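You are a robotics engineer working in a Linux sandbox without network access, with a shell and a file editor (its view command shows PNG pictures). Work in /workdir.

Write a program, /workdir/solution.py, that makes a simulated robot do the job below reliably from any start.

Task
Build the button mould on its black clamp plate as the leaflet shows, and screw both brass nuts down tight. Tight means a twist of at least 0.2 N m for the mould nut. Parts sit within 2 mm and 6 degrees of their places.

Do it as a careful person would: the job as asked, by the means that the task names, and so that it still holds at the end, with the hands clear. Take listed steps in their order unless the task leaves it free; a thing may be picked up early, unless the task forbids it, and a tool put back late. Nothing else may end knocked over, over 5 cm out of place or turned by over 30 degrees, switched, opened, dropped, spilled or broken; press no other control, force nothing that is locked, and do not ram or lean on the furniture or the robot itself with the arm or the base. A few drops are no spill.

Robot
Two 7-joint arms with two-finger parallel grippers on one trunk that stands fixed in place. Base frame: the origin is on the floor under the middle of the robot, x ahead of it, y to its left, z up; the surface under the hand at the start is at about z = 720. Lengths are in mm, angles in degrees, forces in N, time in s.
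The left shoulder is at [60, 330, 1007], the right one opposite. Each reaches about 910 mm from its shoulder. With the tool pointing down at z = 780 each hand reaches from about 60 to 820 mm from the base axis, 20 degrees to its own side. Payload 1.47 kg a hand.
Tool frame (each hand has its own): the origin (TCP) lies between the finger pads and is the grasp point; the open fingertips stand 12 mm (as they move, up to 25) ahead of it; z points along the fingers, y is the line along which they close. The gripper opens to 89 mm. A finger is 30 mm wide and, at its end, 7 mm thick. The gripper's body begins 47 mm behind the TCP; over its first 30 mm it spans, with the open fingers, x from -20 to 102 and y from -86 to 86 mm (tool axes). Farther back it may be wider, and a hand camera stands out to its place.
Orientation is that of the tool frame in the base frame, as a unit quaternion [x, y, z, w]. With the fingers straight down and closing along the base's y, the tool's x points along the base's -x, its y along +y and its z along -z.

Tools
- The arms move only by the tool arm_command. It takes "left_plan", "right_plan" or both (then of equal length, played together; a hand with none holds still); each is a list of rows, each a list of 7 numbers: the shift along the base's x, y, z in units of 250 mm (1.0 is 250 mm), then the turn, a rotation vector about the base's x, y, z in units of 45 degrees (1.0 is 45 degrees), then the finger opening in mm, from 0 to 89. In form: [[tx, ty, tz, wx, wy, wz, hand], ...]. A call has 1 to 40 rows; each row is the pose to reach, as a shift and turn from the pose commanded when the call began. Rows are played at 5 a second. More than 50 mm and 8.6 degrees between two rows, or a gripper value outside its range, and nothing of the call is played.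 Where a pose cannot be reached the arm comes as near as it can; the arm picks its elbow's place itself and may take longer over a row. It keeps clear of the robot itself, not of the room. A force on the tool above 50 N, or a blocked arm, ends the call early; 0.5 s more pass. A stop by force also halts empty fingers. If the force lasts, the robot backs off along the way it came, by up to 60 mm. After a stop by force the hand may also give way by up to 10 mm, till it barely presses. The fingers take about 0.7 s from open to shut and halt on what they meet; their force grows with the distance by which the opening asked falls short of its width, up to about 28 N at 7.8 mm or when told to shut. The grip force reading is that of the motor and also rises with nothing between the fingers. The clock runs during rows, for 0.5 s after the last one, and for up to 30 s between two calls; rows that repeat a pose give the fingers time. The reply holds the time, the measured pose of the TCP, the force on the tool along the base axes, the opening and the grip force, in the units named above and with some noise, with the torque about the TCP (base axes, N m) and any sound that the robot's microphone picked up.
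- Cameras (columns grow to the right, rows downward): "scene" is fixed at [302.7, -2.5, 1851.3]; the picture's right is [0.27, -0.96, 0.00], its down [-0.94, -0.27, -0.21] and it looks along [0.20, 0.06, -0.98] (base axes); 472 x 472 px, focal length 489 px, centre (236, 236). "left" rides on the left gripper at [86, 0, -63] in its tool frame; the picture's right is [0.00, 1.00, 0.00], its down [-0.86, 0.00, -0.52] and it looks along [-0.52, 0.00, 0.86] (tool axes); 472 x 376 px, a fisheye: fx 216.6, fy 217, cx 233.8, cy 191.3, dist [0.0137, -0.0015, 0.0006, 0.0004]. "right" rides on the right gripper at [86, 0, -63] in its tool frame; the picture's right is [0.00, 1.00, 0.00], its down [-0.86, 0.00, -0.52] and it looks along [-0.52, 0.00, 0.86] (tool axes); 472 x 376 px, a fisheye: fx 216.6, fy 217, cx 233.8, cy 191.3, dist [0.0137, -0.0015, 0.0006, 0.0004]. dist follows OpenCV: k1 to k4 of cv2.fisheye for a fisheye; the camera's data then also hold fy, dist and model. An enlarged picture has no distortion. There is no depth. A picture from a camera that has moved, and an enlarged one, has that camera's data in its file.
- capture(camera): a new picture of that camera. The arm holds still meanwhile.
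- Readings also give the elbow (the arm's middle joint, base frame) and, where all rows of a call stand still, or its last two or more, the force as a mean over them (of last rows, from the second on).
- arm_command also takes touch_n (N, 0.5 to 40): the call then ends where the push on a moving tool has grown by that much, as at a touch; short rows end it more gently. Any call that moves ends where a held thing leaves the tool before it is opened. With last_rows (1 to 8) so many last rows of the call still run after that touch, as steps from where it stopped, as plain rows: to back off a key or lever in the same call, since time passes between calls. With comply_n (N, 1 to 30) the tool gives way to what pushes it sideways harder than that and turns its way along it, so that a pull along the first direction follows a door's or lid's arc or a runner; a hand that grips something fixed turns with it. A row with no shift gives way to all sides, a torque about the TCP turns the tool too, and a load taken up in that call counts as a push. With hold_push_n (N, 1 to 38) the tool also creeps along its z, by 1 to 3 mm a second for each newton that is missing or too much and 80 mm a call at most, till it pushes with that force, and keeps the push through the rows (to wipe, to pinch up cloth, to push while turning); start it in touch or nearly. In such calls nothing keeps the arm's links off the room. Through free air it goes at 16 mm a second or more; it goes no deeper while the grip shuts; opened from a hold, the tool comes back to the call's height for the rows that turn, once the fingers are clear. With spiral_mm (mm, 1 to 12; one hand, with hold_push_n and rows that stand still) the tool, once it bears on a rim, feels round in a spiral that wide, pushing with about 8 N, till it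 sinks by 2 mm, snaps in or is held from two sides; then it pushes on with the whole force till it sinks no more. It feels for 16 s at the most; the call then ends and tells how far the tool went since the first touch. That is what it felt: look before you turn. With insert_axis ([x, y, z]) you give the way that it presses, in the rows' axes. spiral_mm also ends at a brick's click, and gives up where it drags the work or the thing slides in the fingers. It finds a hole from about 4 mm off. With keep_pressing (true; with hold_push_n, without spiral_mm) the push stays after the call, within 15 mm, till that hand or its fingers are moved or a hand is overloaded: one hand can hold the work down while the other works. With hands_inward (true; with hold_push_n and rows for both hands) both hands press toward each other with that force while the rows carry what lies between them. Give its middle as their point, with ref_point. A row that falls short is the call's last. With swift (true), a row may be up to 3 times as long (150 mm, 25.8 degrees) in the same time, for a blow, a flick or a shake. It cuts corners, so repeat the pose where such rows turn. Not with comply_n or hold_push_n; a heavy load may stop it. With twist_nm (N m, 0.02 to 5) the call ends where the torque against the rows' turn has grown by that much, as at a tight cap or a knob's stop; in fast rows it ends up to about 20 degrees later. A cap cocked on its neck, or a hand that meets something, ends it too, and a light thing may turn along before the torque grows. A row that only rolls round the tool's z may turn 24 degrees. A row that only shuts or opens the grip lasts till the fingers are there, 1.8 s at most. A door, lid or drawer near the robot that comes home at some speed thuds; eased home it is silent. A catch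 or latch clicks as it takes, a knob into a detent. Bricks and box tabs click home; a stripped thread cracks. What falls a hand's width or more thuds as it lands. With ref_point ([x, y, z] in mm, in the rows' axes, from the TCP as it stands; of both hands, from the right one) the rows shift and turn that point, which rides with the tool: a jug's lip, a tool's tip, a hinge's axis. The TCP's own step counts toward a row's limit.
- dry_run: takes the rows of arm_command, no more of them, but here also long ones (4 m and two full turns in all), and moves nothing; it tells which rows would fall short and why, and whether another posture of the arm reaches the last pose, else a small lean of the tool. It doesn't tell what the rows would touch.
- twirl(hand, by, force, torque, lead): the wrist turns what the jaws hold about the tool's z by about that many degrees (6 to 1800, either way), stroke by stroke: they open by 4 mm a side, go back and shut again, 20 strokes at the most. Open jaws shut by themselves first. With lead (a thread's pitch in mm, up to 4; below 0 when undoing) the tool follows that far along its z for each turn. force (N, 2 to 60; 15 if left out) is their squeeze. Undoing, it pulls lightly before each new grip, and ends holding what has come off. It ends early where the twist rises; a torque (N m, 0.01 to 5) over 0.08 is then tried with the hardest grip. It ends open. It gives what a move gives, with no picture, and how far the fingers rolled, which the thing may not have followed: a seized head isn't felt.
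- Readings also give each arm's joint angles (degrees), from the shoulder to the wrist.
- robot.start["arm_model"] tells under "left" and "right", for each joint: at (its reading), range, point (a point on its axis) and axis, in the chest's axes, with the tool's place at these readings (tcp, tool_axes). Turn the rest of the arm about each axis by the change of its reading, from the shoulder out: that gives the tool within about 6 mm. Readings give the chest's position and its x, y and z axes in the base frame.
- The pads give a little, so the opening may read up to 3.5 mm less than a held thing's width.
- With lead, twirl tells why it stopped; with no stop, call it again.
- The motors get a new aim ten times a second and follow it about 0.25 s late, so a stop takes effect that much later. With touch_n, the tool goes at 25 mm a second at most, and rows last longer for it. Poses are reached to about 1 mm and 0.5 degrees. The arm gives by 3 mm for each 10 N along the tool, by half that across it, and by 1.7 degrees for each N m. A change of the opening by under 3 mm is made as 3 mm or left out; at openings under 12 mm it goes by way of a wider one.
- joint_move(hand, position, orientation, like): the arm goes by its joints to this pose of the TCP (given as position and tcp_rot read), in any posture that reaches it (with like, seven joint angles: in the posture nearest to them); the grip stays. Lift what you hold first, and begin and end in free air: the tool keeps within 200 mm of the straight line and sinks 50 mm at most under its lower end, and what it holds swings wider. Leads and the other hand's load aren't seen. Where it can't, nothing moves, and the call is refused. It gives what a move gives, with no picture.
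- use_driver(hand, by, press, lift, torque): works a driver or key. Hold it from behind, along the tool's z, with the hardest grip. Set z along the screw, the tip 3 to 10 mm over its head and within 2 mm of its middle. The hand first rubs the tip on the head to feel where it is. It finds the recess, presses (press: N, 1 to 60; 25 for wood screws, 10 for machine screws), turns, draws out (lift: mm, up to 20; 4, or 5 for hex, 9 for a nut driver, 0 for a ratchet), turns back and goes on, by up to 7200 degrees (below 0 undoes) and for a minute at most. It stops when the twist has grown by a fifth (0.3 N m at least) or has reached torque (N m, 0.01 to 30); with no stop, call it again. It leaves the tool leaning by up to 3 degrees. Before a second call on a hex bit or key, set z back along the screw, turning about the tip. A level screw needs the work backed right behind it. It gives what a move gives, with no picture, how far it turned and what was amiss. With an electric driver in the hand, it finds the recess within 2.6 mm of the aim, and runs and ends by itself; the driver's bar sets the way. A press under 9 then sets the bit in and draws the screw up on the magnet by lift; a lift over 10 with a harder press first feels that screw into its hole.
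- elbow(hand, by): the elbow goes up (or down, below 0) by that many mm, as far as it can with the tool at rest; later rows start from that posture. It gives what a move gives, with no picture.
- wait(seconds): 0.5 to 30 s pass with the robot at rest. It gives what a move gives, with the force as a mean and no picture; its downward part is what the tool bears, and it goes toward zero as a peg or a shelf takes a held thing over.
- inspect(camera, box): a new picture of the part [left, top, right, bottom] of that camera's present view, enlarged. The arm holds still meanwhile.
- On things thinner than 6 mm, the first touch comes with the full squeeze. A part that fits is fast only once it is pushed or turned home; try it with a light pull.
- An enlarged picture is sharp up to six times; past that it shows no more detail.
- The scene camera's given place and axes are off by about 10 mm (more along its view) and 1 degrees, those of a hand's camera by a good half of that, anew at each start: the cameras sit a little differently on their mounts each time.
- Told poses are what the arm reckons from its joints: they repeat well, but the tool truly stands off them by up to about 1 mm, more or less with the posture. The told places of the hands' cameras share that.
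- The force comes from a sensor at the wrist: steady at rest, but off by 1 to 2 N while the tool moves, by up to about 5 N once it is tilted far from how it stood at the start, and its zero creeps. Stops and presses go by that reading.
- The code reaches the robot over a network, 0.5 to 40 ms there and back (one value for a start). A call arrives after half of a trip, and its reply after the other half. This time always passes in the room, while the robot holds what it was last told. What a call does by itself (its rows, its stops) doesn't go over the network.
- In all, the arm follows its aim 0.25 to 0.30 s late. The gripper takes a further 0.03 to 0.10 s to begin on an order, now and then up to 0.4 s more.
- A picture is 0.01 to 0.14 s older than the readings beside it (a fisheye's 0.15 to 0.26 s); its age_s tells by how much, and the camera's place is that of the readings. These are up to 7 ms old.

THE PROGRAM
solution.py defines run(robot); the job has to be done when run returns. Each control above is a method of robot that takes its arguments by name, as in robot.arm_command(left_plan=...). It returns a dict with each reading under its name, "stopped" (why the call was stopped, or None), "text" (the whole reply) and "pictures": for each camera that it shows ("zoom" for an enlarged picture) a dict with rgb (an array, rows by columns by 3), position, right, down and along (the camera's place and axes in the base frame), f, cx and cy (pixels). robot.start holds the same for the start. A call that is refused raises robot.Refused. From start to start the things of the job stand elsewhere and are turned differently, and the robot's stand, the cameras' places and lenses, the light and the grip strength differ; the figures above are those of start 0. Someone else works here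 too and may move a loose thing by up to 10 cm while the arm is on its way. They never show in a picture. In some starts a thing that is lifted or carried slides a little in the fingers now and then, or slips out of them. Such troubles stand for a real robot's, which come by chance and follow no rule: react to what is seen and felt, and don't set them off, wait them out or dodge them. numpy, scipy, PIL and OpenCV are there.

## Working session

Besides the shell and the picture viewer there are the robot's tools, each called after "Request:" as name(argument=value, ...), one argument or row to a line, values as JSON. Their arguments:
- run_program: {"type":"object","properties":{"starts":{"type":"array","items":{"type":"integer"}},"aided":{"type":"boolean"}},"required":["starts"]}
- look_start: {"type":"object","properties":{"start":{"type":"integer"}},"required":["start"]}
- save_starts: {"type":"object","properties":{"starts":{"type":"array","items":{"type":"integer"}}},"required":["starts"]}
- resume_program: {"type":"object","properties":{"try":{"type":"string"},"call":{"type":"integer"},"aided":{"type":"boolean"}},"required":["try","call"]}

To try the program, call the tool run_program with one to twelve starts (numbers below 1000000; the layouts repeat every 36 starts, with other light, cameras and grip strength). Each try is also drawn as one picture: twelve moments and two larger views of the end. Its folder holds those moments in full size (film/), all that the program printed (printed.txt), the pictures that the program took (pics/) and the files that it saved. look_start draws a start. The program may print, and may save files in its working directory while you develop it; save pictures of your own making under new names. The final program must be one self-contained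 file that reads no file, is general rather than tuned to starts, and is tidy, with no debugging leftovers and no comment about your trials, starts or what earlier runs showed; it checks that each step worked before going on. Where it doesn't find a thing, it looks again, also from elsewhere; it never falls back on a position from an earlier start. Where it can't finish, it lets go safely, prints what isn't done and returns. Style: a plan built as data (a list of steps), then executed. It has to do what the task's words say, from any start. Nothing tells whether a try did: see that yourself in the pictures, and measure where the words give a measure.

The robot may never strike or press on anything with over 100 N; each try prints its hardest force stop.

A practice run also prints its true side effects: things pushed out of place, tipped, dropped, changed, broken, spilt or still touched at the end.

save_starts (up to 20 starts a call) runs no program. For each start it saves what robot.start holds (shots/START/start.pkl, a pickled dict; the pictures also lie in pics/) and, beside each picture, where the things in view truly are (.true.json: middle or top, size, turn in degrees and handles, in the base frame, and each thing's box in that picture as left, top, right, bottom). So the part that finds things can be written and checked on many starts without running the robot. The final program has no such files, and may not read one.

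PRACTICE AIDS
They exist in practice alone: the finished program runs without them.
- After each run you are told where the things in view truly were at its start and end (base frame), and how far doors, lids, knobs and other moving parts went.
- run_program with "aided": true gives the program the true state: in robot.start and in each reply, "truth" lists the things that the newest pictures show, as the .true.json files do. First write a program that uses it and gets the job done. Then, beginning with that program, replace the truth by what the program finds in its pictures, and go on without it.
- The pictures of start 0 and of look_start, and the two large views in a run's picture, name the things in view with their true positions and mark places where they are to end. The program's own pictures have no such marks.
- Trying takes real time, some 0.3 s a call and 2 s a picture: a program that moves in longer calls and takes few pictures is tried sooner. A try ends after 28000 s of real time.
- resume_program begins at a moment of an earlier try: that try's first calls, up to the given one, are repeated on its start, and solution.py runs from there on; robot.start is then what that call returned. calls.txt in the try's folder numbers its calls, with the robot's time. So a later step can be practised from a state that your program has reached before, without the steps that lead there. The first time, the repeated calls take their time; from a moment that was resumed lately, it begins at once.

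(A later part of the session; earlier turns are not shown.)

```bash
cd /workdir && cat src/c_arm.py src/d_vision.py
```

```text
# -------------------------------------------------------------------------------------- arms

CAMERA = pose((86, 0, -63.4), np.array([[0, 1, 0], [-.8559, 0, -.5171], [-.5171, 0, .8559]]).T)
UPPER_AND_FOREARM, WRIST_OFFSET, WRIST_TO_TCP, WRIST_RADIUS = 648.8, 76.0, 247.0, 75.0
TRAVEL_Z = 875.0     # the empty fingers clear the studs
CARRY_Z = 842.0      # and so does the foot of a carried part
HAND_SKIN = hand(89).skin()[::7]


class Arm:
    """One arm with its gripper and camera. Poses are those of the tool, as the arm tells them."""

    def __init__(self, robot, side):
        self.robot, self.side = robot, side
        self.sign = 1 if side == 'left' else -1
        start = robot.start
        self.shoulder = np.add(start['chest position'], start['arm_model'][side]['point'][0])
        self.lens = start['pictures'][side]
        self.home = pose(self.shoulder * [1, 1, 0] + [400, self.sign * 130, 980], tool_axes(self.sign * 18))
        self.mount, self.table_chroma = np.eye(4), None
        self.take(start)
        self.aim = self.tool
        self.asked = self.opening

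    def take(self, reply):
        def read(name):
            return np.array(reply[f'{self.side}_{name}'], float)
        self.tool = pose(read('position'), Rotation.from_quat(read('tcp_rot')).as_matrix())
        self.force, self.moment = read('force'), read('moment')
        self.opening, self.joints = float(read('opening')), read('joint angles')
        return reply

    def bearing(self, tool):
        return heading(tool[:3, 3] - WRIST_TO_TCP * tool[:3, 2] - self.shoulder)

    def roll(self, tool):
        """How far the last joint stands from the middle of its range."""
        return wrap(heading(tool[:3, 0]) - self.bearing(tool))

    def wrist(self, tool):
        roll = np.radians(self.roll(tool))
        return carry(tool, (-WRIST_OFFSET * np.cos(roll), -WRIST_OFFSET * np.sin(roll), -WRIST_TO_TCP))

    def spare_reach(self, tool):
        out = tool[:3, 3] - WRIST_TO_TCP * tool[:3, 2] - self.shoulder
        along = out @ tool[:3, 2]
        return UPPER_AND_FOREARM - np.hypot(norm(out - along * tool[:3, 2]) - WRIST_OFFSET, along)

    def play(self, poses, opening=None, **options):
        """One call through these poses; returns why it ended early, or None."""
        if opening is not None:
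            self.asked = float(np.clip(opening, 0, 89))
        rows = []
        for target in poses:
            turn = Rotation.from_matrix(target[:3, :3] @ self.aim[:3, :3].T).as_rotvec(degrees=True)
            rows.append([*((target[:3, 3] - self.aim[:3, 3]) / 250), *(turn / 45), self.asked])
        reply = self.take(self.robot.arm_command(**{f'{self.side}_plan': rows}, **options))
        if reply['stopped']:
            way = [blend(start, end, part) for start, end in zip((self.aim, *poses), poses)
                   for part in np.linspace(0, 1, 5 + int(2 * norm(end - start)))]
            self.aim = min(way, key=lambda point: norm((point - self.tool)[:3] * (60, 60, 60, 1)))
        else:
            self.aim = poses[-1]
        return reply['stopped']

    def line(self, start, end, step, turn=8.0):
        """Poses from start to end; the yaw goes the way that the last joint can."""
        def numbers(tool):
            yaw, roll = heading(tool[:3, 0]), self.roll(tool)
            if abs(roll) > 165 and abs(wrap(roll - self.joints[6])) < 25:
                roll = self.joints[6]
            yaw += 360 * round((self.bearing(tool) + roll - yaw) / 360)
            plain = tool_axes(yaw, lean_of(tool))
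            return np.r_[tool[:3, 3], yaw, lean_of(tool), untwist(pose(axes=plain.T @ tool[:3, :3]))[3:]]
        a, b = numbers(start), numbers(end)
        count = int(max(1, np.ceil(norm((b - a)[:3]) / step), np.ceil(norm((b - a)[3:]) / turn)))
        return [pose(v[:3], tool_axes(*v[3:5])) @ twist([0, 0, 0, *v[5:]])
                for v in np.linspace(a, b, count + 1)[1:]]

    def go(self, *waypoints, step=45.0, opening=None, rest=1, **options):
        """Straight lines through the waypoints; returns why it ended early, or None."""
        poses = []
        for start, end in zip((self.aim, *waypoints), waypoints):
            poses += self.line(start, end, step)
        poses += [poses[-1]] * rest
        while poses:
            turns = [norm(untwist(inv(self.aim) @ target)[3:]) for target in poses[:40]]
            count = next((i for i, turn in enumerate(turns) if turn > 165), len(turns))
            stopped = self.play(poses[:count], opening, **options)
            if stopped:
                return stopped
            poses = poses[count:]
        return None

    def move(self, *waypoints, **options):
        """Like go, but it has to arrive."""
        for way in (waypoints, waypoints[-1:]):
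            stopped = self.go(*way, **options)
            miss = untwist(inv(way[-1]) @ self.tool)
            if stopped:
                break
            if norm(miss[:3]) < 2.5 and norm(miss[3:]) < 2:
                self.aim = blend(self.aim, self.tool, 0.25)
                return
            log('    MISS', miss, self.force)  #DEV
            self.aim = self.tool
        raise Trouble(f'the {self.side} hand did not get there ({stopped or "out of reach"})')

    def press(self, force, rows=2, **options):
        """Pushes straight down with a steady force; returns why it ended early, or None."""
        plan = {f'{self.side}_plan': [[0, 0, 0, 0, 0, 0, self.asked]] * rows}
        reply = self.take(self.robot.arm_command(**plan, hold_push_n=force, insert_axis=[0, 0, -1], **options))
        self.aim = raised(self.aim, self.tool[2, 3] - self.aim[2, 3])
        return reply['stopped']

    def fingers(self, opening):
        self.play([self.aim] * 2, opening)

    def rest(self):
        self.take(self.robot.wait(seconds=0.5))
        return self

    def twisted(self, elbow=90):
        """Whether the elbow has swung out by more than that, or the wrist has turned over."""
        return abs(self.joints[2]) > elbow or abs(self.joints[4]) > 90

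    def straighten(self):
        """Goes home by the joints, into the posture with the elbow up."""
        self.go(raised(self.aim, max(0, self.home[2, 3] - self.aim[2, 3])))
        if self.tool[2, 3] < TRAVEL_Z + 25:
            raise Trouble(f'the {self.side} arm is stuck')
        self.take(self.robot.joint_move(
            hand=self.side, position=list(self.home[:3, 3]),
            orientation=list(Rotation.from_matrix(self.home[:3, :3]).as_quat()), like=[-18, 0, 0, 120, 0, 60, 0]))
        self.aim = self.tool

    def camera(self):
        return self.tool @ CAMERA @ self.mount

    def look(self, points):
        """An enlarged picture that holds these points, as far as the lens shows them."""
        seen = carry(inv(self.camera()), points)
        flat = np.clip(seen[:, :2] / np.maximum(seen[:, 2:], 1), (-1.5, -1.15), (1.5, 1.0))
        low, high = flat.min(0), flat.max(0)
        half = np.maximum((high - low) / 2, 0.17)
        corners = (low + high) / 2 + half * np.array([[-1, -1], [1, -1], [-1, 1], [1, 1]])
        radius = np.maximum(norm(corners, axis=1, keepdims=True), 1e-6)
        lens = self.lens
        u, v = (corners * np.arctan(radius) / radius * lens['f'] + (lens['cx'], lens['cy'])).T
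        rows, columns = lens['rgb'].shape[:2]
        box = np.clip([max(u[0], u[2]), max(v[0], v[1]), min(u[1], u[3]), min(v[2], v[3])],
                      0, [columns, rows] * 2)
        reply = self.robot.inspect(camera=self.side, box=[float(edge) for edge in box])
        return View(reply['pictures']['zoom'], self)


def overhead(point, height, yaw, lean):
    """The tool pose that puts the camera that high over a point."""
    axes = tool_axes(yaw, lean)
    return pose(np.add(point, (0, 0, height)) - axes @ CAMERA[:3, 3], axes)


def square(point, half):
    return np.add(point, [(a * half, b * half, 0) for a in (-1, 1) for b in (-1, 1)])


def grown(points, by):
    return np.vstack([points + way * by for way in (*np.eye(3), *-np.eye(3))])


# ------------------------------------------------------------------------------------ vision

OPPONENTS = np.array([[.577, .577, .577], [1.06, -1.06, 0], [.5, .5, -1]], np.float32)
CLEAR_EDGE = 0.06


class View:
    """An enlarged picture from a hand's camera."""

    def __init__(self, picture, arm):
        left, _, right = np.linalg.svd(np.array([picture[k] for k in ('right', 'down', 'along')]).T)
        self.tool = pose(arm.tool[:3, 3], left @ right @ CAMERA[:3, :3].T)
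        self.told, self.arm = self.tool @ CAMERA, arm
        self.fingers = Shape(solids=hand(arm.opening).moved(self.tool).solids[6:-1])
        self.focal, self.centre = picture['f'], np.array([picture['cx'], picture['cy']]) - 0.5
        self.rgb = picture['rgb']
        self.size = np.array(self.rgb.shape[1::-1])

    @property
    def camera(self):
        return self.told @ self.arm.mount

    def smooth(self):
        return cv2.GaussianBlur(self.rgb.astype(np.float32), (0, 0), 0.8)

    def pixels(self, points):
        """Where points, given in the camera's frame, fall."""
        return self.centre + self.focal * points[..., :2] / np.maximum(points[..., 2:], 1)

    def shows(self, points, border=3):
        pixels = self.pixels(carry(inv(self.camera), points))
        return ((pixels > border) & (pixels < self.size - 1 - border)).all(-1)

    def clear(self, points, hiding):
        """Which of these points are in the picture with nothing before them."""
        clear = self.shows(points)
        clear[clear] = ~(self.fingers + hiding).hides(self.camera[:3, 3], points[clear], 0.7)
        return clear

    def exposes(self, thing, hiding):
        """Whether most of what the fingers leave to be seen of a thing is not hidden otherwise."""
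        points = thing.shape.visible(self.camera[:3, 3])[:, 0]
        return self.clear(points, hiding).sum() > max(15, 0.5 * self.clear(points, Shape()).sum())


def sample(image, pixels):
    pixels = pixels.astype(np.float32)
    return cv2.remap(image, pixels[..., 0], pixels[..., 1], cv2.INTER_LINEAR, borderMode=cv2.BORDER_REPLICATE)


def nearest_edges(image, pixels, normals, radius):
    """For each pixel, how far along its normal the best edge lies, and that edge's contrast."""
    step = max(1.0, radius / 8)
    count = int(np.ceil(radius / step))
    offsets = np.arange(-count - 2, count + 3) * step
    line = pixels[:, None] + offsets[:, None] * normals[:, None]
    along = normals[:, None, ::-1] * (1, -1)
    profile = np.mean([sample(image, line + aside * along) for aside in (-2, 0, 2)], axis=0)
    slope = norm((profile[:, 2:] - profile[:, :-2]) @ OPPONENTS.T, axis=2)
    before, here, after = slope[:, :-2], slope[:, 1:-1], slope[:, 2:]
    peaks = np.where((here >= before) & (here > after), here / (profile[:, 2:-2].mean(2) + 30), 0)
    best = (np.arange(len(pixels)), (np.sqrt(peaks) * np.exp(-(offsets[2:-2] / radius) ** 2)).argmax(1))
    bend = np.minimum(before[best] - 2 * here[best] + after[best], -1e-9)
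    nudge = np.clip((before[best] - after[best]) / bend / 2, -0.5, 0.5)
    return offsets[2:-2][best[1]] + nudge * step, peaks[best]


class Match:
    """The edges of a shape that one view shows, and where the picture has them."""

    def __init__(self, view, image, shape, seen, radius, hiding):
        edges = shape.visible(inv(seen)[:3, 3])
        edges = edges[view.clear(carry(view.camera @ seen, edges[:, 0]), hiding)]
        self.view, self.points, self.ways = view, edges[:, 0], edges[:, 1]
        local = carry(seen, self.points)
        pixels = view.pixels(local)
        along = view.pixels(carry(seen, self.points + 0.1 * edges[:, 1])) - pixels
        self.normals = along[:, ::-1] * (1, -1) / np.maximum(norm(along, axis=1, keepdims=True), 1e-9)
        self.found, self.contrast, self.scale = pixels, np.zeros(0), 1.0
        if len(edges):
            self.scale = view.focal / np.median(local[:, 2])
            offsets, self.contrast = nearest_edges(image, pixels, self.normals, max(2.0, radius * self.scale))
            self.found = pixels + offsets[:, None] * self.normals

    def misses(self, seen):
        """In mm, across each edge."""
        return ((self.view.pixels(carry(seen, self.points)) - self.found) * self.normals).sum(1) / self.scale


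def adjust(views, shape, seen_by, spread, radius, hiding=Shape()):
    """Finds the numbers x for which the shape, posed by seen_by(x) in each view's camera frame,
    lies on the pictures' edges; spread tells how far each may be from 0. Gives x and the share
    of the edges that were met."""
    spread = np.array(spread, float)
    free = np.flatnonzero(spread)
    images = [view.smooth() for view in views]
    x = np.zeros(len(spread))
    for reach in np.geomspace(radius, 0.9, 3 + int(radius)):
        matches = [Match(view, image, shape, seen, reach, hiding)
                   for view, image, seen in zip(views, images, seen_by(x))]
        contrast = np.concatenate([match.contrast for match in matches])
        if len(contrast) < 12:
            return x, 0.0

        def misses(numbers):
            return np.concatenate([match.misses(seen) for match, seen in zip(matches, seen_by(numbers))])
        miss = misses(x)
        slopes = np.array([misses(x + 0.01 * np.eye(len(x))[i]) - miss for i in free]).T / 0.01
        change = np.zeros(len(free))
        for _ in range(4):
            weight = np.minimum(contrast / 0.2, 1) ** 2 / (1 + ((miss + slopes @ change) / (reach / 4)) ** 2)
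            weighed = slopes.T * weight / (0.7 * reach) ** 2
            change = -np.linalg.solve(weighed @ slopes + np.diag(spread[free] ** -2),
                                      weighed @ miss + x[free] / spread[free] ** 2)
        x[free] += change
    return x, float(np.mean((np.abs(misses(x)) < 0.6) & (contrast > CLEAR_EDGE)))


def fit(views, shape, guess, spread, radius, hiding=Shape()):
    """The shape's pose near the guess, and the share of its edges that were met."""
    x, share = adjust(views, shape, lambda x: [inv(view.camera) @ guess @ twist(x) for view in views],
                      spread, radius, hiding)
    return guess @ twist(x), share


def as_seen(view, thing, hiding):
    """A thing's edges toward this view, moved to just where the picture has them, in its own frame."""
    seen = inv(view.camera) @ thing.pose
    match = Match(view, view.smooth(), thing.kind.shape, seen, 0.9, hiding)
    points = carry(seen, match.points)
    points[:, :2] = (match.found - view.centre) / view.focal * points[:, 2:]
    shown = np.stack([carry(inv(seen), points), match.ways], 1)[match.contrast > CLEAR_EDGE]
    rest = thing.kind.shape.visible(inv(seen)[:3, 3])
    return Shape(np.vstack([shown, rest[~view.clear(carry(thing.pose, rest[:, 0]), hiding)]]))


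def chroma(rgb):
    """Red over green and green over blue; shadow leaves them as they are."""
    return -np.diff(np.log(rgb + 6.0), axis=-1)


def likeness(rgb, colour, table):
    """From 0 to 1: how well pixels show a colour, which is told against the table's. Glare half counts."""
    colour, seen = np.array(colour, np.float32), chroma(rgb) - table.astype(np.float32)
    like = np.exp(-((seen - colour) ** 2).sum(-1) / max(0.55 * norm(colour), 0.12) ** 2)
    return np.maximum(like, np.clip((rgb.max(-1) - 235) / 20, 0, 0.6))


def ground_map(views, grid, colour):
    """For each point of a level grid: its edge, as a vector at twice the edge's angle, and its
    likeness to a colour, both as means over the views."""
    total = np.zeros((*grid.shape[:2], 4), np.float32)
    for view in views:
        shown = 8 * np.argwhere(view.shows(grid[::8, ::8]))
        if not len(shown):
            continue
        patch = tuple(slice(max(0, low - 8), high + 8) for low, high in zip(shown.min(0), shown.max(0)))
        flat = sample(view.smooth(), view.pixels(carry(inv(view.camera), grid[patch])))
        by_x, by_y = np.gradient(flat @ OPPONENTS.T, axis=(0, 1))
        edge = ((by_x + 1j * by_y) ** 2).sum(2) / (flat.mean(2) + 30) ** 2
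        edge /= np.abs(edge) + CLEAR_EDGE ** 2
        layers = edge.real, edge.imag, likeness(flat, colour, view.arm.table_chroma), np.ones(edge.shape)
        total[patch] += np.dstack(layers) * view.shows(grid[patch])[..., None]
    return total[..., :3] / np.maximum(total[..., 3:], 1)


def sightings(views, kind, low, high, yaws=None, floor=TABLE):
    """The likeliest poses of a kind of thing between two corners, with their scores."""
    yaws = kind.yaws() if yaws is None else yaws
    face, edges = kind.face.edges, kind.shape.visible(np.array([0, 0, 5000.]))
    edges = edges[np.abs(edges[:, 0, 2] - kind.level) < 4]
    size = norm(np.vstack([edges, face])[:, 0, :2], axis=1).max()
    cell = 1 + int(size > 31) + int(size > 90)
    half = int(size / cell) + 2
    cells = (np.subtract(high, low) // cell).astype(int) + 2 * half
    x, y = np.mgrid[:cells[0] * cell, :cells[1] * cell] + np.reshape(low, (2, 1, 1)) - half * cell - (cell - 1) / 2
    ground = ground_map(views, np.dstack([x, y, np.full(x.shape, floor + kind.level)]), kind.colour)
    layers = cv2.split(cv2.resize(ground, tuple(cells[::-1]), interpolation=cv2.INTER_AREA))

    def mean_over(layer, points, weights):
        pattern = np.zeros((2 * half + 1,) * 2, np.float32)
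        np.add.at(pattern, tuple(np.rint(points[:, :2] / cell + half).astype(int).T), weights / len(points))
        return cv2.filter2D(layer, -1, pattern)[half:-half, half:-half]
    best, turned = np.zeros((2, *(cells - 2 * half)), np.float32)
    for yaw in yaws:
        turn = upright(0, 0, 0, yaw)
        points, ways = carry(turn, edges[:, 0]), carry(turn, edges[:, 1])
        wanted = -(ways[:, 0] + 1j * ways[:, 1]) ** 2
        score = ((mean_over(layers[0], points, wanted.real) + mean_over(layers[1], points, wanted.imag))
                 * mean_over(layers[2], carry(turn, face[:, 0]), 1.0))
        turned[score > best], best = yaw, np.maximum(score, best)
    peaks = np.argwhere((best >= cv2.dilate(best, np.ones((9, 9)))) & (best > 0.03))
    return [(float(best[peak]), Thing(kind, upright(*(low + cell * np.array(peak)), floor, turned[peak])))
            for peak in sorted(map(tuple, peaks), key=best.__getitem__, reverse=True)[:80]]


def settle(views, thing, radius=3.0, hiding=Shape(), unseen=0.0):
    """Slides a thing on its support to where the views show it; gives the share of edges met."""
    points, spread = thing.shape.edges[::3, 0], [radius, radius, 0, 0, 0, thing.kind.yaw_step * bool(thing.kind.symmetry)]
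    steps, shares, weights = [], [], []
    for view in views:
        shown = view.clear(points, hiding).mean()
        if shown > 0.2:
            found, share = fit([view], thing.kind.shape, thing.pose, spread, radius, hiding)
            steps.append(untwist(inv(thing.pose) @ found))
            shares.append(share)
            weights.append(share ** 4 * shown ** 2 + 1e-9)
    if not steps:
        return unseen
    thing.pose = thing.pose @ twist(np.average(steps, 0, weights))
    return float(np.mean(shares))


def pin_down(view, thing, radius, hiding):
    """Settles a thing from several starts, so that no neighbouring edge is taken for its own."""
    for reach in (radius, 1.0):
        tries = [Thing(thing.kind, pose(shift) @ thing.pose) for shift in (np.zeros(3), *square(np.zeros(3), 0.7 * reach))]
        shares = [settle([view], other, reach, hiding) for other in tries]
        best = np.argmax(shares + np.array([0.02, 0, 0, 0, 0]))
        thing.pose = tries[best].pose
    return shares[best]
```

```bash
cd /workdir && cat src/e_bench.py src/f_planner.py
```

```text
# ------------------------------------------------------------------------------------- bench

WHOLE_TABLE = np.array([[240, -580], [950, 580]])


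def stations(shift):
    """The points over which the cameras look at the table."""
    return [np.array([x - shift, side * (y - shift)]) for side in (1, -1)
            for x, y in ((400, 410), (400, 140), (750, 140), (750, 410))]


def within(thing, low, high):
    return (low < thing.pose[:2, 3]).all() and (thing.pose[:2, 3] < high).all()


class Bench:
    """What stands where on the table, and the ways to find that out."""

    def __init__(self, robot):
        self.arms, self.refused = [Arm(robot, side) for side in SIDES], robot.Refused
        self.mould = CLAMP.shape    # with the parts that are in, in the clamp plate's frame
        self.clamp = {}             # its pose as each arm has it
        self.fixtures, self.loose, self.leaflet, self.rack = [], [], None, None
        self.todo, self.move, self.grip = list(PLAN), None, None
        self.failed, self.refuted = [], []      # poses of the tool and things that led to trouble

    def scenery(self, arm, but=None):
        return self.mould.moved(self.clamp[arm]) + together(
            thing for thing in self.fixtures + self.loose if thing is not but)

    def park(self, arm):
        try:
            self.fly(arm, arm.home)
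            if not arm.twisted(elbow=50):
                return
        except Trouble as trouble:
            print(f'Going home by the joints: {trouble}.')
        arm.straighten()

    def use(self, arm):
        """Clears the way for one arm."""
        for other in self.arms:
            if other is not arm or arm.twisted():
                self.park(other)
        return arm

    def pulled_back(self, arm, tool, spare=12):
        """This pose, or the nearest one toward the shoulder that is in reach and off the leaflet."""
        back = pose(np.append((arm.shoulder - tool[:3, 3])[:2], 0) / norm((arm.shoulder - tool[:3, 3])[:2]) * 8)
        for _ in range(40):
            if arm.spare_reach(tool) > spare and (
                    self.leaflet is None or self.leaflet.shape.distance(carry(tool, HAND_SKIN)).min() > spare):
                break
            tool = back @ tool
        return tool

    def fly(self, arm, target, height=TRAVEL_Z, **options):
        """Up, across and, ready to stop at a touch, down."""
        if norm(untwist(inv(arm.aim) @ target)) < 1:
            return
        up, over = (raised(tool, max(0, height - tool[2, 3])) for tool in (arm.aim, target))
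        arm.move(*(self.pulled_back(arm, tool, 2) for tool in (up, *arm.line(up, over, 45))), **options)
        if height > target[2, 3]:
            arm.move(target, step=5, touch_n=8, rest=2)

    def scan(self, point):
        """Four enlarged pictures from high over a point."""
        arm, point = self.use(self.arms[int(point[1] < 0)]), np.append(point[:2], TABLE)
        self.fly(arm, self.pulled_back(arm, overhead(point, 340, 0, 15)), opening=89)
        return [arm.look(square(corner, 125)) for corner in square(point, 80)]

    def survey(self, shift=0):
        views = [view for point in stations(shift) for view in self.scan(point)]
        for arm in self.arms:
            arm.table_chroma = np.median([chroma(view.rgb[::8, ::8]) for view in views if view.arm is arm], (0, 1, 2))
        return views

    def calibrate(self, arm, clamp):
        """Views of the clamp plate from all round tell how the camera sits on the hand."""
        self.use(arm)
        marks = CLAMP.shape.edges[::12, 0]
        seen = []

        def misses(x):
            return np.concatenate([x[:6] / [6, 6, 6, .7, .7, .7]] + [
                (carry(told @ twist(x[:6]) @ plate_pose, marks) - carry(upright(*x[6:8], yaw=x[8]), marks)).ravel() / 2
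                for told, plate_pose in seen])
        x = np.r_[np.zeros(6), clamp[:2, 3], heading(clamp[:, 0])]
        for roll, lean, aside in ((-110, 0, 0), (-70, 15, 70), (-30, 30, -70), (0, 5, 70),
                                  (30, 25, 70), (70, 10, -70), (110, 0, 0)):
            axes = tool_axes(heading(clamp[:3, 3] - arm.shoulder) + roll, lean)
            tool = pose(clamp[:3, 3] - axes @ carry(CAMERA, (aside, -55, 230)), axes)
            self.fly(arm, self.pulled_back(arm, raised(tool, max(0, TRAVEL_Z - tool[2, 3]))), rest=3)
            view = arm.look(grown(carry(clamp, marks), 15))
            guesses = sightings([view], CLAMP, x[6:8] - 30, x[6:8] + 30, x[8] + np.arange(-4.5, 5, 1.5))[:2]
            fits = [fit([view], CLAMP.shape, guess.pose, [5, 5, 12, 1, 1, 2], 9) for _, guess in guesses]
            found, share = max(fits, key=lambda result: result[1], default=(None, 0))
            if share > 0.6:
                seen.append((view.told, inv(view.camera) @ found))
                x = least_squares(misses, x, loss='soft_l1', f_scale=0.4).x
                arm.mount, clamp = twist(x[:6]), upright(*x[6:8], yaw=x[8])
        if len(seen) < 4:
            raise Trouble('the clamp plate was not seen clearly')
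        self.clamp[arm] = clamp

    def find_fixtures(self, views):
        self.fixtures = []
        for kind in (LEAFLET, RACK, STAND):
            yaws = np.arange(-125, -55, 1.0) if kind is LEAFLET else None
            rated = []
            for score, thing in self.free(sightings(views, kind, *WHOLE_TABLE, yaws), 3):
                radius = 15 if kind is LEAFLET else 4
                near = [view for view in views if view.shows(thing.shape.edges[:, 0]).any()]
                thing.pose, share = fit(near, kind.shape, thing.pose, [radius, 4, 0, 0, 0, 1], radius)
                rated.append((score * (1 + share), thing))
            if not rated:
                raise Trouble(f'the {kind.name} was not found')
            self.fixtures.append(max(rated, key=lambda entry: entry[0])[1])
            self.leaflet = self.fixtures[0]
        self.rack = self.fixtures[1]

    def known(self, but=None):
        known = self.scenery(self.arms[0], but)
        if self.leaflet:
            known += Shape(solids=(between((-225, 0, -10), (225, 400, 300)),)).moved(self.leaflet.pose)
        return known

    def free(self, seen, count, dropped=False):
        """The first sightings that do not lie in something known; dropped things may lean on it."""
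        known, kept = self.known(), []
        for score, thing in seen:
            if dropped and known.distance([thing.middle])[0] > 0:
                thing.drop_onto(known)
            if not thing.overlaps(known):
                kept.append((score, thing))
            if len(kept) == count:
                break
        return kept

    def missing(self, part):
        return sum(step.kind is part for step in self.todo) - sum(thing.kind.part is part for thing in self.loose)

    def flat_tops(self, low, high):
        """Where a dropped part may lie, between two corners: corners and height."""
        for solid in self.scenery(self.arms[0]).solids:
            skin = solid.skin()
            start, end = np.maximum(low, skin[:, :2].min(0)), np.minimum(high, skin[:, :2].max(0))
            if solid.half[:2].min() > 12.8 and solid.frame[2, 2] > 0.99 and (end - start).min() > 10:
                yield start, end, skin[:, 2].max()

    def candidates(self, part, views, low, high, dropped):
        """Sightings of a part between two corners, each with its score and its share of edges met."""
        seen, count = [], 3 if part.size > 20 else 5
        if part is PIN:
            pins = (Thing(PIN, self.rack.pose @ pose((x, 0, 4))) for x in (72, 24, -24, -72))
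            seen += [(0.6, pin) for pin in pins if within(pin, low, high)]
        for kind in [part] * (part is not PIN) + [kind for kind in FALLEN if kind.part is part and dropped]:
            seen += self.free(sightings(views, kind, low, high), count * (1 + 2 * dropped), dropped)
            for start, end, floor in self.flat_tops(low, high) if dropped else ():
                seen += self.free(sightings(views, kind, start, end, floor=floor), 3, dropped)
        return [(score, settle(views, thing, hiding=self.near(thing)), thing)
                for score, thing in seen if score > (0.08 if dropped else 0.2)]

    def ranked(self, candidates):
        def merit(score, share, thing):
            doubts = sum(other.kind.part is thing.kind.part and gap(other.pose, thing.pose) < 12 for other in self.refuted)
            return score * share ** 2 / 2 ** (2 * doubts + (thing.pose[2, 3] > TABLE + 6))
        return sorted(candidates, key=lambda entry: -merit(*entry))

    def vacant(self, thing):
        return not thing.overlaps(self.known(thing.kind is PIN and self.rack))

    def take_stock(self, views):
        """Finds the parts that stand on the table, the large first."""
        for large in (True, False):
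            seen = [entry for part in PARTS if (part.size > 20) == large
                    for entry in self.candidates(part, views, *WHOLE_TABLE, False)]
            for score, share, thing in self.ranked(seen):
                if share > 0.42 and score * share > 0.18 and self.missing(thing.kind) and self.vacant(thing):
                    self.loose.append(thing)

    def look_closely(self, guess):
        """Two views from near tell whether a part is really there, and how it lies."""
        point, arm, views = guess.pose[:3, 3], self.use(self.arms[int(guess.pose[1, 3] < 0)]), []
        for aside in (-55, 55):
            tool = overhead(point + (0, aside, 0), 215, 0, 10)
            self.fly(arm, self.pulled_back(arm, raised(tool, max(0, TRAVEL_Z - tool[2, 3]))), opening=89, rest=3)
            views.append(arm.look(grown(guess.shape.edges[:, 0], 35)))
        seen = self.ranked(self.candidates(guess.kind.part, views, point[:2] - 25, point[:2] + 25, True))
        for spread in ([1, 1, 0, 0, 0, 1], [3, 3, 8, 8, 8, 2]):
            for score, _, thing in seen[:3]:
                place, share = fit(views, thing.kind.shape, thing.pose, spread, max(spread[2], 2), self.near(thing))
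                log('   close', thing.kind.name, round(score, 2), round(_, 2), round(share, 2), untwist(place)); show(views[0], f'close{spread[0]}{seen.index((score, _, thing))}', (thing.kind.shape, place))  #DEV
                if share > 0.6 and score > 0.12 and self.vacant(Thing(thing.kind, raised(place, 1))):
                    return self.loose.append(Thing(thing.kind, place))
        self.refuted.append(guess)

    def search(self, points):
        """Checks the loose parts round these points, and looks there for the missing ones."""
        scans = [(self.scan(point), point[:2] - 180, point[:2] + 180) for point in points]
        dump(self, scans)  #DEV
        if settle([view for views, _, _ in scans for view in views], self.rack, unseen=1) < 0.3:
            self.loose = [thing for thing in self.loose if thing.kind is not PIN]
            self.find_fixtures(self.survey())
        for views, low, high in scans:
            self.loose = [thing for thing in self.loose if not within(thing, low, high)
                          or settle(views, thing, hiding=self.near(thing), unseen=1) > 0.45]
        for part in sorted(filter(self.missing, PARTS), key=lambda part: -part.size):
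            tried, seen = [], self.ranked([entry for scan in scans for entry in self.candidates(part, *scan, True)])
            log('  rated', [(t.kind.name, round(a, 2), round(b, 2), *np.round(untwist(t.pose)[[0, 1, 2, 5]]).astype(int).tolist()) for a, b, t in seen[:4]])  #DEV
            for _, share, thing in seen:
                if (self.missing(part) and len(tried) < 4 and share > 0.25 and self.vacant(thing)
                        and all(gap(thing.pose, other) > 18 for other in tried)):
                    tried.append(thing.pose)
                    self.look_closely(thing)

    def near(self, thing, arm=None):
        """What stands close enough to a thing to hide it or to be in the hand's way."""
        solids = self.scenery(arm or self.arms[0], thing).solids
        return Shape(solids=tuple(solid for solid in solids if solid.distance(thing.top[None])[0] < 170))

    def explore(self):
        for shift in (0, 60, -40):
            views = self.survey(shift)
            seen = [entry for arm in self.arms for entry in
                    sightings([view for view in views if view.arm is arm], CLAMP, *WHOLE_TABLE)[:2]]
            for _, clamp in sorted(seen, key=lambda entry: -entry[0])[:1]:
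                try:
                    for arm in self.arms[::-1]:
                        self.calibrate(arm, clamp.pose)
                    self.find_fixtures(views)
                    return self.take_stock(views)
                except Trouble as trouble:
                    print(f'Looking again: {trouble}.')
        raise Trouble('the clamp plate, the rack or the leaflet was not found')


# ----------------------------------------------------------------------------------- planner

PLAY = 9.0      # how much wider than a part the fingers stand before and after a grip
LEANS = (0, 10, 20, 30)
SIGHT = drum(4, 10, 104).moved(CAMERA @ twist([0, 0, 0, -13, 0, 0]))      # from the camera to the fingertips
BACKHAND = -30  # the lean at which a fallen part is taken up


@dataclass(eq=False)
class Move:
    """A way for one hand to take a thing from its pose to a seat."""
    cost: float = np.inf
    arm: Arm = None
    thing: Thing = None
    start: np.ndarray = None    # the thing's pose, turned to suit the hand as far as its shape allows
    seat: np.ndarray = None
    hold: np.ndarray = None     # the tool's pose in the thing's frame
    width: float = 0            # between the fingers


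def hold_at(kind, lean, shift, width):
    """The tool's pose in a part's frame, with the fingers' lowest corner at the height kind.tips."""
    axes = tool_axes(0, lean)
    return pose([shift, 0, kind.tips + 15 * abs(axes[2, 0])] - fingertip(width) * axes[:, 2], axes)


def holds(kind, leans):
    """Ways to hold a part: the cost, the tool's pose in the part's frame, and the width."""
    shifts = (0, 6) if not kind.symmetry else (0, -6, 6) if kind.size < 40 else (0, -6, 6, -12, 12, -20, 20)
    sides = [(0, kind.width)] + [(90, 26)] * (kind is RISER)
    for lean, shift, (yaw, width) in itertools.product(leans, shifts, sides):
        slope = np.radians(lean)
        bite = kind.height - kind.tips - (0 if kind.symmetry else 15 * np.sin(slope) - shift * np.tan(slope))
        if bite > 4.3:
            cost = lean / 8 + (shift / 8) ** 2 + 8 / (bite - 3.7)
            yield cost, upright(0, 0, 0, yaw) @ hold_at(kind, lean, shift, width), width


def strain(arm, tool, rise):
    """The cost of a pose for the arm, which also has to stand that much higher."""
    spare, roll = min(arm.spare_reach(tool), arm.spare_reach(raised(tool, rise))), abs(arm.roll(tool))
    lean = lean_of(tool)
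    if spare < 4 or roll > (135 if lean < -5 else 95 if lean > 35 else 160) or (lean > 35 and spare > 430):
        return np.inf
    return (max(0, 35 - spare) / 8) ** 2 + (roll / 100) ** 4


def crowding(arm, tool, gripper, cloud):
    """The cost of what stands close to the hand."""
    lowest = carry(tool, gripper.solids[6].skin())[:, 2].min()
    if lowest < TABLE + 0.5 or norm(cloud - arm.wrist(tool), axis=1).min() < WRIST_RADIUS + 10:
        return np.inf
    cloud = cloud[(cloud[:, 2] > lowest - 2) & (norm(cloud[:, :2] - tool[:2, 3], axis=1) < 220)]
    local = carry(inv(tool), cloud)
    distance = gripper.distance(local)
    if distance.min(initial=9) < 1.7:
        return np.inf
    blind = SIGHT.distance(local).min(initial=1) < 0
    return (7 - distance[cloud[:, 2] > lowest].min(initial=7)) ** 2 / 2 + 3 * blind


def easiest(bench, arm, places, hold, width, cloud, rise):
    """Of these poses of a part, the one that suits a hold best, after its cost."""
    def rating(tool):
        return strain(arm, tool, rise) + 4 * sum(norm(untwist(inv(other) @ tool)) < 25 for other in bench.failed)
    gripper = hand(width + PLAY, width)
    best, choice = np.inf, None
    for cost, place in sorted(((rating(place @ hold), place) for place in places), key=lambda entry: entry[0]):
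        if cost >= best:
            break
        cost += crowding(arm, place @ hold, gripper, cloud)
        if cost < best:
            best, choice = cost, place
    return best, choice


def best_move(bench, thing, ways, seats, rise=CARRY_Z - TABLE):
    """The easiest of these ways to hold a thing and take it to one of the poses that seats(arm) gives."""
    best, ways = Move(), sorted(ways, key=lambda way: way[0])
    for arm in bench.arms:
        cloud = bench.scenery(arm, thing).skin()
        above = cloud[cloud[:, 2] > thing.pose[2, 3] + 0.5]
        for cost, hold, width in ways:
            if cost >= best.cost:
                break
            taking, start = easiest(bench, arm, thing.kind.alike(thing.pose), hold, width, above,
                                    CARRY_Z - thing.pose[2, 3])
            if cost + taking < best.cost:
                giving, seat = easiest(bench, arm, seats(arm), hold, width, cloud, rise)
                if cost + taking + giving < best.cost:
                    best = Move(cost + taking + giving, arm, thing, start, seat, hold, width)
    return best


def cheapest(moves):
    return min(moves, key=lambda move: move.cost, default=Move())


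def free_spots(bench, thing, count=4):
    """Poses on the table, in easy reach of both hands and well apart, that leave a thing most room."""
    kind = thing.kind
    spots = [upright(x, y, yaw=yaw) for x in range(340, 600, 15) for y in range(-240, 241, 15)
             for yaw in (np.arange(-60, 91, 30) if kind.symmetry else (0,))]
    outline = np.vstack([kind.shape.edges[::10, 0], [(0, side * (kind.width / 2 + 18), 0) for side in (-1, 0, 1)]])
    points = np.array([carry(spot, outline * (1, 1, 0) + (0, 0, 5)) for spot in spots])
    room = bench.scenery(bench.arms[0], thing).distance(points.reshape(-1, 3)).reshape(len(spots), -1).min(1)
    worth = np.minimum(room, 45) - np.array([gap(spot, upright(480, 0)) for spot in spots]) / 20
    chosen = []
    for i in np.argsort(-worth):
        if room[i] > 4 and len(chosen) < count and all(gap(spots[i], spot) > 40 for spot in chosen):
            chosen.append(spots[i])
    return chosen


def best_fit(bench, thing, step):
    """The easiest way to take a part to its seat."""
    kind = step.kind
    ways = [(0, hold_at(NUT, 0, 0, NUT.width), NUT.width)] if kind is NUT else holds(kind, LEANS)
    return best_move(bench, thing, ways, lambda arm: kind.alike(bench.clamp[arm] @ pose(step.seat)),
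                     CARRY_Z - TABLE - step.seat[2])


def best_shift(bench, thing):
    """The easiest way to put a thing where there is room round it."""
    spots = [place for spot in free_spots(bench, thing) for place in thing.kind.alike(spot)]
    if isinstance(thing.kind, Fallen):      # with its top toward the robot or to a side, for a backhand grip
        spots = [upright(*spot[:2, 3], yaw=yaw) for spot in spots for yaw in (-120, -90, -60, 60, 90, 120)]
    return best_move(bench, thing, holds(thing.kind, (*LEANS, 40, 50)), lambda arm: spots)


def best_lift(bench, thing):
    """The easiest way to stand a fallen part up."""
    kind = thing.kind
    hold, tilt = hold_at(kind, BACKHAND, kind.ahead, kind.width), twist([0, 0, 0, 0, -kind.lift, 0])
    lowest = min(carry(tilt, kind.shape.skin())[:, 2].min(),
                 carry(tilt @ hold, hand(kind.width + PLAY).solids[6].skin())[:, 2].min() - 1)
    spots = [place @ raised(tilt, -lowest) for spot in free_spots(bench, Thing(kind.part, thing.pose), 6)
             for place in PILLAR.alike(spot)]
    return best_move(bench, thing, [(0, hold, kind.width)], lambda arm: spots)
```

```bash
cd /workdir && cat src/g_skills.py
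```

```text
# ------------------------------------------------------------------------------------ skills

TIGHT, AIMED_TWIST = 0.2, 0.27      # N m
PITCH = 1.25
SLIPS = ((0, 0, 0), (4, 0, 0), (8, 0, 0), (12, 0, 0), (-4, 0, 0), (0, 7, 0), (0, -7, 0), (0, 0, 3), (0, 0, -3))


class Grip:
    """A part in the fingers."""

    def __init__(self, bench, move):
        self.bench, self.arm, self.thing, self.width = bench, move.arm, move.thing, move.width
        self.kind, self.taken_at = move.thing.kind, move.arm.tool
        self.held, self.outline = inv(self.taken_at) @ move.thing.pose, self.kind.shape

    @property
    def pose(self):
        return self.arm.tool @ self.held

    def holds(self):
        return self.arm.asked == 0 and self.arm.opening > self.width / 2

    def tool_for(self, place):
        return place @ inv(self.held)

    def carrying_height(self, place):
        return CARRY_Z + self.tool_for(place)[2, 3] - carry(place, self.kind.shape.skin())[:, 2].min()

    def slid(self, view, hiding):
        """The part's pose in the tool frame, given that it may have slid or swung between the pads."""
        best, held = 0.3, None
        for sunk, swing, ahead in SLIPS:
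            def place(x):
                return pose(x[:3] - (0, 0, sunk)) @ view.tool @ twist([ahead, 0, 0, 0, x[3] + swing, x[4]]) @ self.held
            x, share = adjust([view], self.outline, lambda x: [inv(view.camera) @ place(x)],
                              [0.3 + abs(ahead) / 2] * 2 + [4, 2, 0.5], 2.5, hiding)
            share -= abs(sunk) / 150 + 0.15 * bool(swing or ahead)
            if share > best:
                best, held = share, inv(view.tool) @ place(x)
                self.dbg = (sunk, swing, ahead, round(share, 2))  #DEV
        if held is None:
            show(view, 'lost', (self.kind.shape, view.tool @ self.held))  #DEV
            raise Trouble(f'the {self.kind.name} is not in the fingers as it should be')
        return held

    def measure(self, lifted=True):
        """Looks how the part sits in the fingers, unless a stud hides it. The look before it is
        lifted, while its height is known, gives the outline that the later ones follow."""
        view = self.arm.look(grown(carry(self.pose, self.kind.shape.edges[:, 0]), 14))
        seen = Thing(self.kind, view.tool @ self.held)
        hiding = self.bench.near(seen, self.arm)
        was, self.dbg = self.held, ''  #DEV
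        if not view.exposes(seen, hiding):
            log('  hidden')  #DEV
            return
        if lifted:
            self.held = self.slid(view, hiding)
        else:
            pin_down(view, seen, 1.5, hiding)
            self.held, self.outline = inv(view.tool) @ seen.pose, as_seen(view, seen, hiding)
        d = untwist(inv(was) @ self.held); log('  noted' if not lifted else '  in hand' if norm(d[:3]) < 1 else '  SLID', d, self.dbg, self.arm.opening, versus(self.kind, view.tool @ self.held)); show(view, 'hand' if lifted else 'note', (self.kind.shape, view.tool @ self.held), hiding=hiding)  #DEV


def look_down(bench, arm, thing, tool, height=TRAVEL_Z, margin=20, **options):
    """A view from straight above a thing, with the hand turned as in that pose."""
    yaw = heading(tool[:, 0])
    point = thing.top + carry(upright(0, 0, 0, yaw), (thing.kind.size / 3, 0, 0))
    above = overhead(point, 0, yaw, max(0, lean_of(tool)))
    above[2, 3] = max(height, thing.top[2] + 60)
    bench.fly(arm, bench.pulled_back(arm, above), height, rest=3, **options)
    return arm.look(grown(thing.shape.edges[:, 0], margin))


def take(bench, move):
    """Finds a part exactly and grips it."""
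    arm, thing, kind = move.arm, move.thing, move.thing.kind
    bench.use(arm)
    bench.move = move
    thing.pose, near = move.start, bench.near(thing, arm)
    view = look_down(bench, arm, thing, thing.pose @ move.hold, opening=89)
    seen = Thing(RACKED_PIN if kind is PIN and thing.overlaps(bench.rack.shape) else kind, thing.pose)
    share = pin_down(view, seen, 3, near)
    thing.pose = seen.pose
    log('  overhead', untwist(inv(move.start) @ thing.pose)[[0, 1, 5]], round(share, 2)); show(view, 'over', (kind.shape, thing.pose), hiding=near)  #DEV
    if share < 0.45:
        bench.refuted.append(Thing(kind, move.start))
        bench.loose.remove(thing)
        raise Trouble(f'the {kind.name} is not where it was')
    first = thing.pose
    bench.fly(arm, raised(first @ move.hold, kind.height - kind.tips + 10), opening=move.width + PLAY)
    view = arm.look(grown(thing.shape.edges[:, 0], 8))
    share = pin_down(view, thing, 2, near) if view.exposes(thing, near) else 1
    log('  hover', untwist(inv(first) @ thing.pose)[[0, 1, 5]], round(share, 2)); show(view, 'hover', (kind.shape, thing.pose), hiding=near)  #DEV
    if share < 0.35 or gap(first, thing.pose) > 3:
        raise Trouble(f'the {kind.name} has moved')
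    tool = thing.pose @ move.hold
    ray = thing.top - view.camera[:3, 3]
    ray /= ray[2]
    thing.pose = pose(ray * ((first - thing.pose)[:2, 3] @ ray[:2]) / (ray @ ray)) @ thing.pose
    if arm.go(tool, step=3, touch_n=4):
        log('  TOUCH at grip', untwist(inv(tool) @ arm.tool), arm.force)  #DEV
        arm.move(raised(arm.aim, 1.5))
        if arm.tool[2, 3] > tool[2, 3] + 3.5:
            raise Trouble(f'something is in the way of the fingers at the {kind.name}')
    arm.fingers(0)
    log('  shut', arm.opening, untwist(inv(tool) @ arm.tool), arm.force, arm.moment)  #DEV
    if not -4.5 < arm.opening - move.width < 2:
        arm.fingers(move.width + PLAY)
        raise Trouble(f'the fingers missed the {kind.name}')
    bench.grip = Grip(bench, move)
    bench.loose.remove(thing)
    bench.grip.measure(lifted=False)
    return bench.grip


def lift(grip):
    grip.arm.move(raised(grip.arm.aim, 15), step=5, rest=0)


def bring(bench, grip, place):
    """Carries a part over everything and down to a pose, and looks how it then sits."""
    bench.fly(grip.arm, grip.tool_for(place), grip.carrying_height(place), rest=3)
    grip.measure()


def lower(arm, tool, enough):
    """Goes down to a pose, pushing lightly and then feeling round where the part catches;
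    tells whether it came within that height of it."""
    def down():
        arm.go(raised(arm.aim, tool[2, 3] - 3 - arm.aim[2, 3]), step=1.3, touch_n=6, rest=0)

    def push():
        arm.press(9, rows=5)

    def feel_round():
        arm.press(6, spiral_mm=3)
        arm.aim = arm.tool
    for ways in ([down], [push, down], [feel_round, down], [feel_round, down]):
        for way in ways:
            way()
            log('   ', way.__name__, (arm.tool - tool)[:3, 3], arm.force, arm.moment)  #DEV
        if arm.tool[2, 3] - tool[2, 3] < enough:
            return True
    return False


def let_go(bench):
    """Opens the fingers and lifts them off the part."""
    grip, bench.grip = bench.grip, None
    arm, kind = grip.arm, grip.kind
    grip.thing.pose = grip.pose
    arm.fingers(grip.width + PLAY)
    arm.move(raised(arm.aim, kind.height - kind.tips + 10), step=6, rest=3)


def set_down(bench, move):
    """Takes a thing to another place on the table."""
    grip = take(bench, move)
    lift(grip)
    bring(bench, grip, raised(move.seat, 10))
    tool = grip.tool_for(move.seat)
    grip.arm.go(raised(tool, 5))
    grip.arm.go(raised(tool, -5), step=1.3, touch_n=4, rest=0)
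    log('    set down', (grip.arm.tool - tool)[:3, 3], grip.arm.force)  #DEV
    let_go(bench)
    return grip.thing.pose


def shift(bench, move):
    place = set_down(bench, move)
    bench.loose.append(Thing(move.thing.kind, upright(*place[:2, 3], yaw=heading(place[:, 0]))))


def stand_up(bench, move):
    kind = move.thing.kind
    foot = (set_down(bench, move) @ kind.rest)[:3, 3]
    bench.loose.append(Thing(kind.part, upright(*foot[:2], yaw=heading(move.seat[:, 1]) - 90)))
    bench.search([foot])


def insert(bench, grip, step, seat):
    """Lowers a held part to its seat, or a nut onto its thread."""
    arm, kind = grip.arm, grip.kind
    rise, clamp = step.entry - step.seat[2], bench.clamp[arm]
    enough = rise - 3 if kind is NUT else 2
    for trust in (0.6, 1, 0):
        lift(grip)
        place = clamp @ seat
        view = look_down(bench, arm, Thing(kind, place), grip.tool_for(place), grip.carrying_height(place), 40)
        hiding = kind.shape.moved(grip.pose)
        found, share = fit([view], bench.mould, clamp, [1, 1, 0, 0, 0, .3], 2.5, hiding)
        log('  mould', untwist(inv(clamp) @ found)[[0, 1, 5]], round(share, 2), 'at point', (found @ seat - place)[:2, 3]); show(view, 'mould', (bench.mould, found), hiding=hiding)  #DEV
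        if share > 0.5:
            place = blend(place, found @ seat, trust)
        bring(bench, grip, raised(place, rise + 8))
        tool = grip.tool_for(place)
        arm.move(raised(tool, rise + 4))
        if lower(arm, tool, enough):
            grip.measure()
            off = untwist(inv(place) @ grip.pose)
            log('    lowered', off)  #DEV
            if norm(off[:2]) < 3.5 and off[2] < enough + 0.7 and norm(off[3:5]) < 4:
                return
    raise Trouble(f'the {kind.name} does not go in')


def tighten(arm, tool):
    """Turns the nut on in small steps with the hardest grip; gives the twist that it bore twice."""
    arm.move(tool @ twist([0, 0, 0, 0, 0, -35]))
    idle = np.mean([arm.rest().moment[2] for _ in range(3)])
    arm.fingers(0)
    borne = [0.0]
    for angle in np.arange(-32, 36, 3):
        arm.play([tool @ twist([0, 0, 0, 0, 0, angle])] * 2)
        borne.append(arm.moment[2] - idle)
        if sorted(borne)[-2] > AIMED_TWIST:
            break
    log('  tighten', round(idle, 3), np.array(borne))  #DEV
    arm.fingers(NUT.width + PLAY)
    return sorted(borne)[-2]


def screw_down(arm, tool):
    """Runs the nut down its stud till it bears, then tightens it."""
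    for margin in (0.03, 0.03, 0.03, 0.03, 0.01, 0, 0):
        reply = arm.take(arm.robot.twirl(hand=arm.side, by=1800, force=15, torque=0.07, lead=PITCH))
        log('  twirl', reply['fingers rolled'], reply['strokes'], reply['stopped'], arm.tool[:3, 3], arm.joints[6], arm.opening)  #DEV
        arm.aim, arm.asked = arm.tool, arm.opening
        if reply['stopped'] and tighten(arm, tool) > TIGHT + margin:
            return
    raise Trouble('the nut does not get tight')


def locate(bench, move, step):
    """Looks from two sides where a part rests on its way into the mould; None if it is not there."""
    arm, kind = move.arm, step.kind
    thing, rise = Thing(kind, move.seat), step.entry - step.seat[2]
    way_in = np.vstack([carry(raised(move.seat, by), kind.shape.edges[:, 0]) for by in (0, rise / 2)])
    views = [arm.look(grown(way_in, 10)), look_down(bench, arm, thing, move.seat @ move.hold)]
    spread, best = [1.5, 1.5, 2, 1.5, 1.5, bool(kind.symmetry)], 0.45
    for by in np.arange(0, rise + 4, 4):
        found, share = fit(views, kind.shape, raised(move.seat, by), spread, 3, bench.mould.moved(bench.clamp[arm]))
        log('  check', by, untwist(inv(move.seat) @ found), round(share, 2)); by or show(views[0], 'check', (kind.shape, found), hiding=bench.mould.moved(bench.clamp[arm]))  #DEV
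        if share > best:
            thing.pose, best = found, share
        if share > 0.7:
            break
    return thing if best > 0.45 else None


def is_home(place, seat, slack):
    off = untwist(inv(seat) @ place) / slack
    return norm(off[:2]) < 1.9 and abs(off[2]) < 2.3 and norm(off[3:]) < 3.5


def free_hand(bench):
    """Puts a part that is still held back where it was, or else straight down, and lets it go."""
    grip, bench.grip = bench.grip, None
    if grip is None:
        return
    arm = grip.arm
    if grip.holds():
        try:
            bench.fly(arm, raised(grip.taken_at, 12), grip.carrying_height(grip.thing.pose))
        except Trouble as trouble:
            print(f'Setting the {grip.kind.name} down on the spot: {trouble}.')
        arm.go(raised(arm.aim, min(grip.taken_at[2, 3], TABLE + 40) - 5 - arm.aim[2, 3]), step=2, touch_n=4)
    grip.thing.pose = grip.pose
    arm.fingers(grip.width + PLAY)


# ----------------------------------------------------------------------------------- the job

ATTEMPTS = 9


def choose(bench, step):
    """The move that does a step, after standing up and shifting whatever is needed for it."""
    for _ in range(6):
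        things = [thing for thing in bench.loose if thing.kind.part is step.kind]
        things = [thing for thing in things if thing.astray] or things
        if not things:
            raise Trouble(f'no {step.kind.name} was found')
        move = cheapest(best_fit(bench, thing, step) for thing in things if thing.kind is step.kind)
        if move.cost < 20:
            return move
        lifting = cheapest(best_lift(bench, thing) for thing in things if thing.kind is not step.kind)
        shifting = cheapest(best_shift(bench, thing) for thing in things)
        log('CHOICE', round(move.cost, 1), round(lifting.cost, 1), round(shifting.cost, 1))  #DEV
        if move.cost < min(lifting.cost, shifting.cost + 10):
            return move
        if lifting.cost < shifting.cost + 20:
            log('LIFT', lifting.thing.kind.name, lifting.arm.side, untwist(lifting.start), 'to', untwist(lifting.seat)[:3], 'roll', round(lifting.arm.roll(lifting.start @ lifting.hold)), round(lifting.arm.roll(lifting.seat @ lifting.hold)))  #DEV
            stand_up(bench, lifting)
            continue
        if shifting.arm is None:
            others = sorted(bench.loose, key=lambda other: other.shape.distance(things[0].shape.skin()).min())
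            shifting = cheapest(best_shift(bench, other) for other in others[1:3])
        if shifting.arm is None:
            break
        log('SHIFT', shifting.thing.kind.name, shifting.arm.side, untwist(shifting.start)[[0, 1, 5]], 'lean', round(lean_of(shifting.hold)), 'to', untwist(shifting.seat)[[0, 1, 5]])  #DEV
        shift(bench, shifting)
    raise Trouble(f'no hand can get at the {step.kind.name}')


def carry_out(bench, step, slack):
    move = choose(bench, step)
    arm, kind = move.arm, step.kind
    log('STEP', step.kind.name, step.seat, arm.side, round(move.cost, 1), untwist(move.start)[[0, 1, 2, 5]], 'lean', round(lean_of(move.hold)), 'hold', move.hold[:3, 3], 'yaw at seat', round(heading(move.seat[:, 0])))  #DEV
    seat = inv(bench.clamp[arm]) @ move.seat
    grip = take(bench, move)
    if kind is not NUT or gap(move.start, move.seat) > 3:
        insert(bench, grip, step, seat)
    if kind is NUT:
        tool = grip.tool_for(move.seat)
        screw_down(arm, raised(tool, (move.seat @ move.hold - tool)[2, 3]))
    let_go(bench)
    thing = locate(bench, move, step)
    if thing is None:
        raise Trouble(f'the {kind.name} is not in the mould')
    if not is_home(thing.pose, move.seat, slack):
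        bench.loose.append(thing)
        raise Trouble(f'the {kind.name} is not home')


def recover(bench, step, attempt):
    """Frees the hand and finds the parts again; tells whether the step's part has slid home."""
    move, bench.move = bench.move, None
    if move:
        bench.failed.append((move.seat if bench.grip and bench.grip.holds() else move.start) @ move.hold)
        free_hand(bench)
        seat = bench.clamp[move.arm] @ pose(step.seat)
        if bench.missing(step.kind) and gap(move.seat, seat) < 1 and gap(move.thing.pose, seat) < 110:
            bench.fly(move.arm, raised(move.seat @ move.hold, CARRY_Z - seat[2, 3]), opening=89)
            thing = locate(bench, move, step)
            if thing and step.kind is not NUT and is_home(thing.pose, move.seat, 1):
                return True
            if thing:
                bench.loose.append(thing)
        bench.search([move.thing.pose[:3, 3]])
    if not move or any(bench.missing(other.kind) for other in bench.todo):
        bench.search(stations((-40, 0, 60)[attempt % 3]))
    return False


def build(bench, step):
    """Does one step of the plan, mending what goes wrong on the way."""
    bench.move = None
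    for attempt in range(ATTEMPTS):
        try:
            if not (attempt and recover(bench, step, attempt)):
                carry_out(bench, step, slack=1 + attempt / 8)
            return
        except (Trouble, bench.refused) as trouble:
            print(f'Trouble with the {step.kind.name}: {trouble}.')
            log('TROUBLE', trouble)  #DEV
    raise Trouble(f'the {step.kind.name} could not be fitted')


def run(robot):
    bench = Bench(robot)
    try:
        if not restore(bench):  #DEV
            bench.explore()
        while bench.todo:
            checkpoint(bench)  #DEV
            step = bench.todo[0]
            build(bench, step)
            bench.mould += step.kind.shape.moved(pose(step.seat))
            bench.todo.pop(0)
    except (Trouble, robot.Refused) as trouble:
        print(f'Giving up: {trouble}.')
        log('GIVING UP', trouble)  #DEV
    try:
        free_hand(bench)
        bench.use(None)
    except (Trouble, robot.Refused) as trouble:
        print(f'The hands are not parked: {trouble}.')
    for step in bench.todo:
        print(f'Not done: the {step.kind.name} at {step.seat} on the clamp plate.')
    if not bench.todo:
        print('The mould is built and both nuts are tight.')
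```

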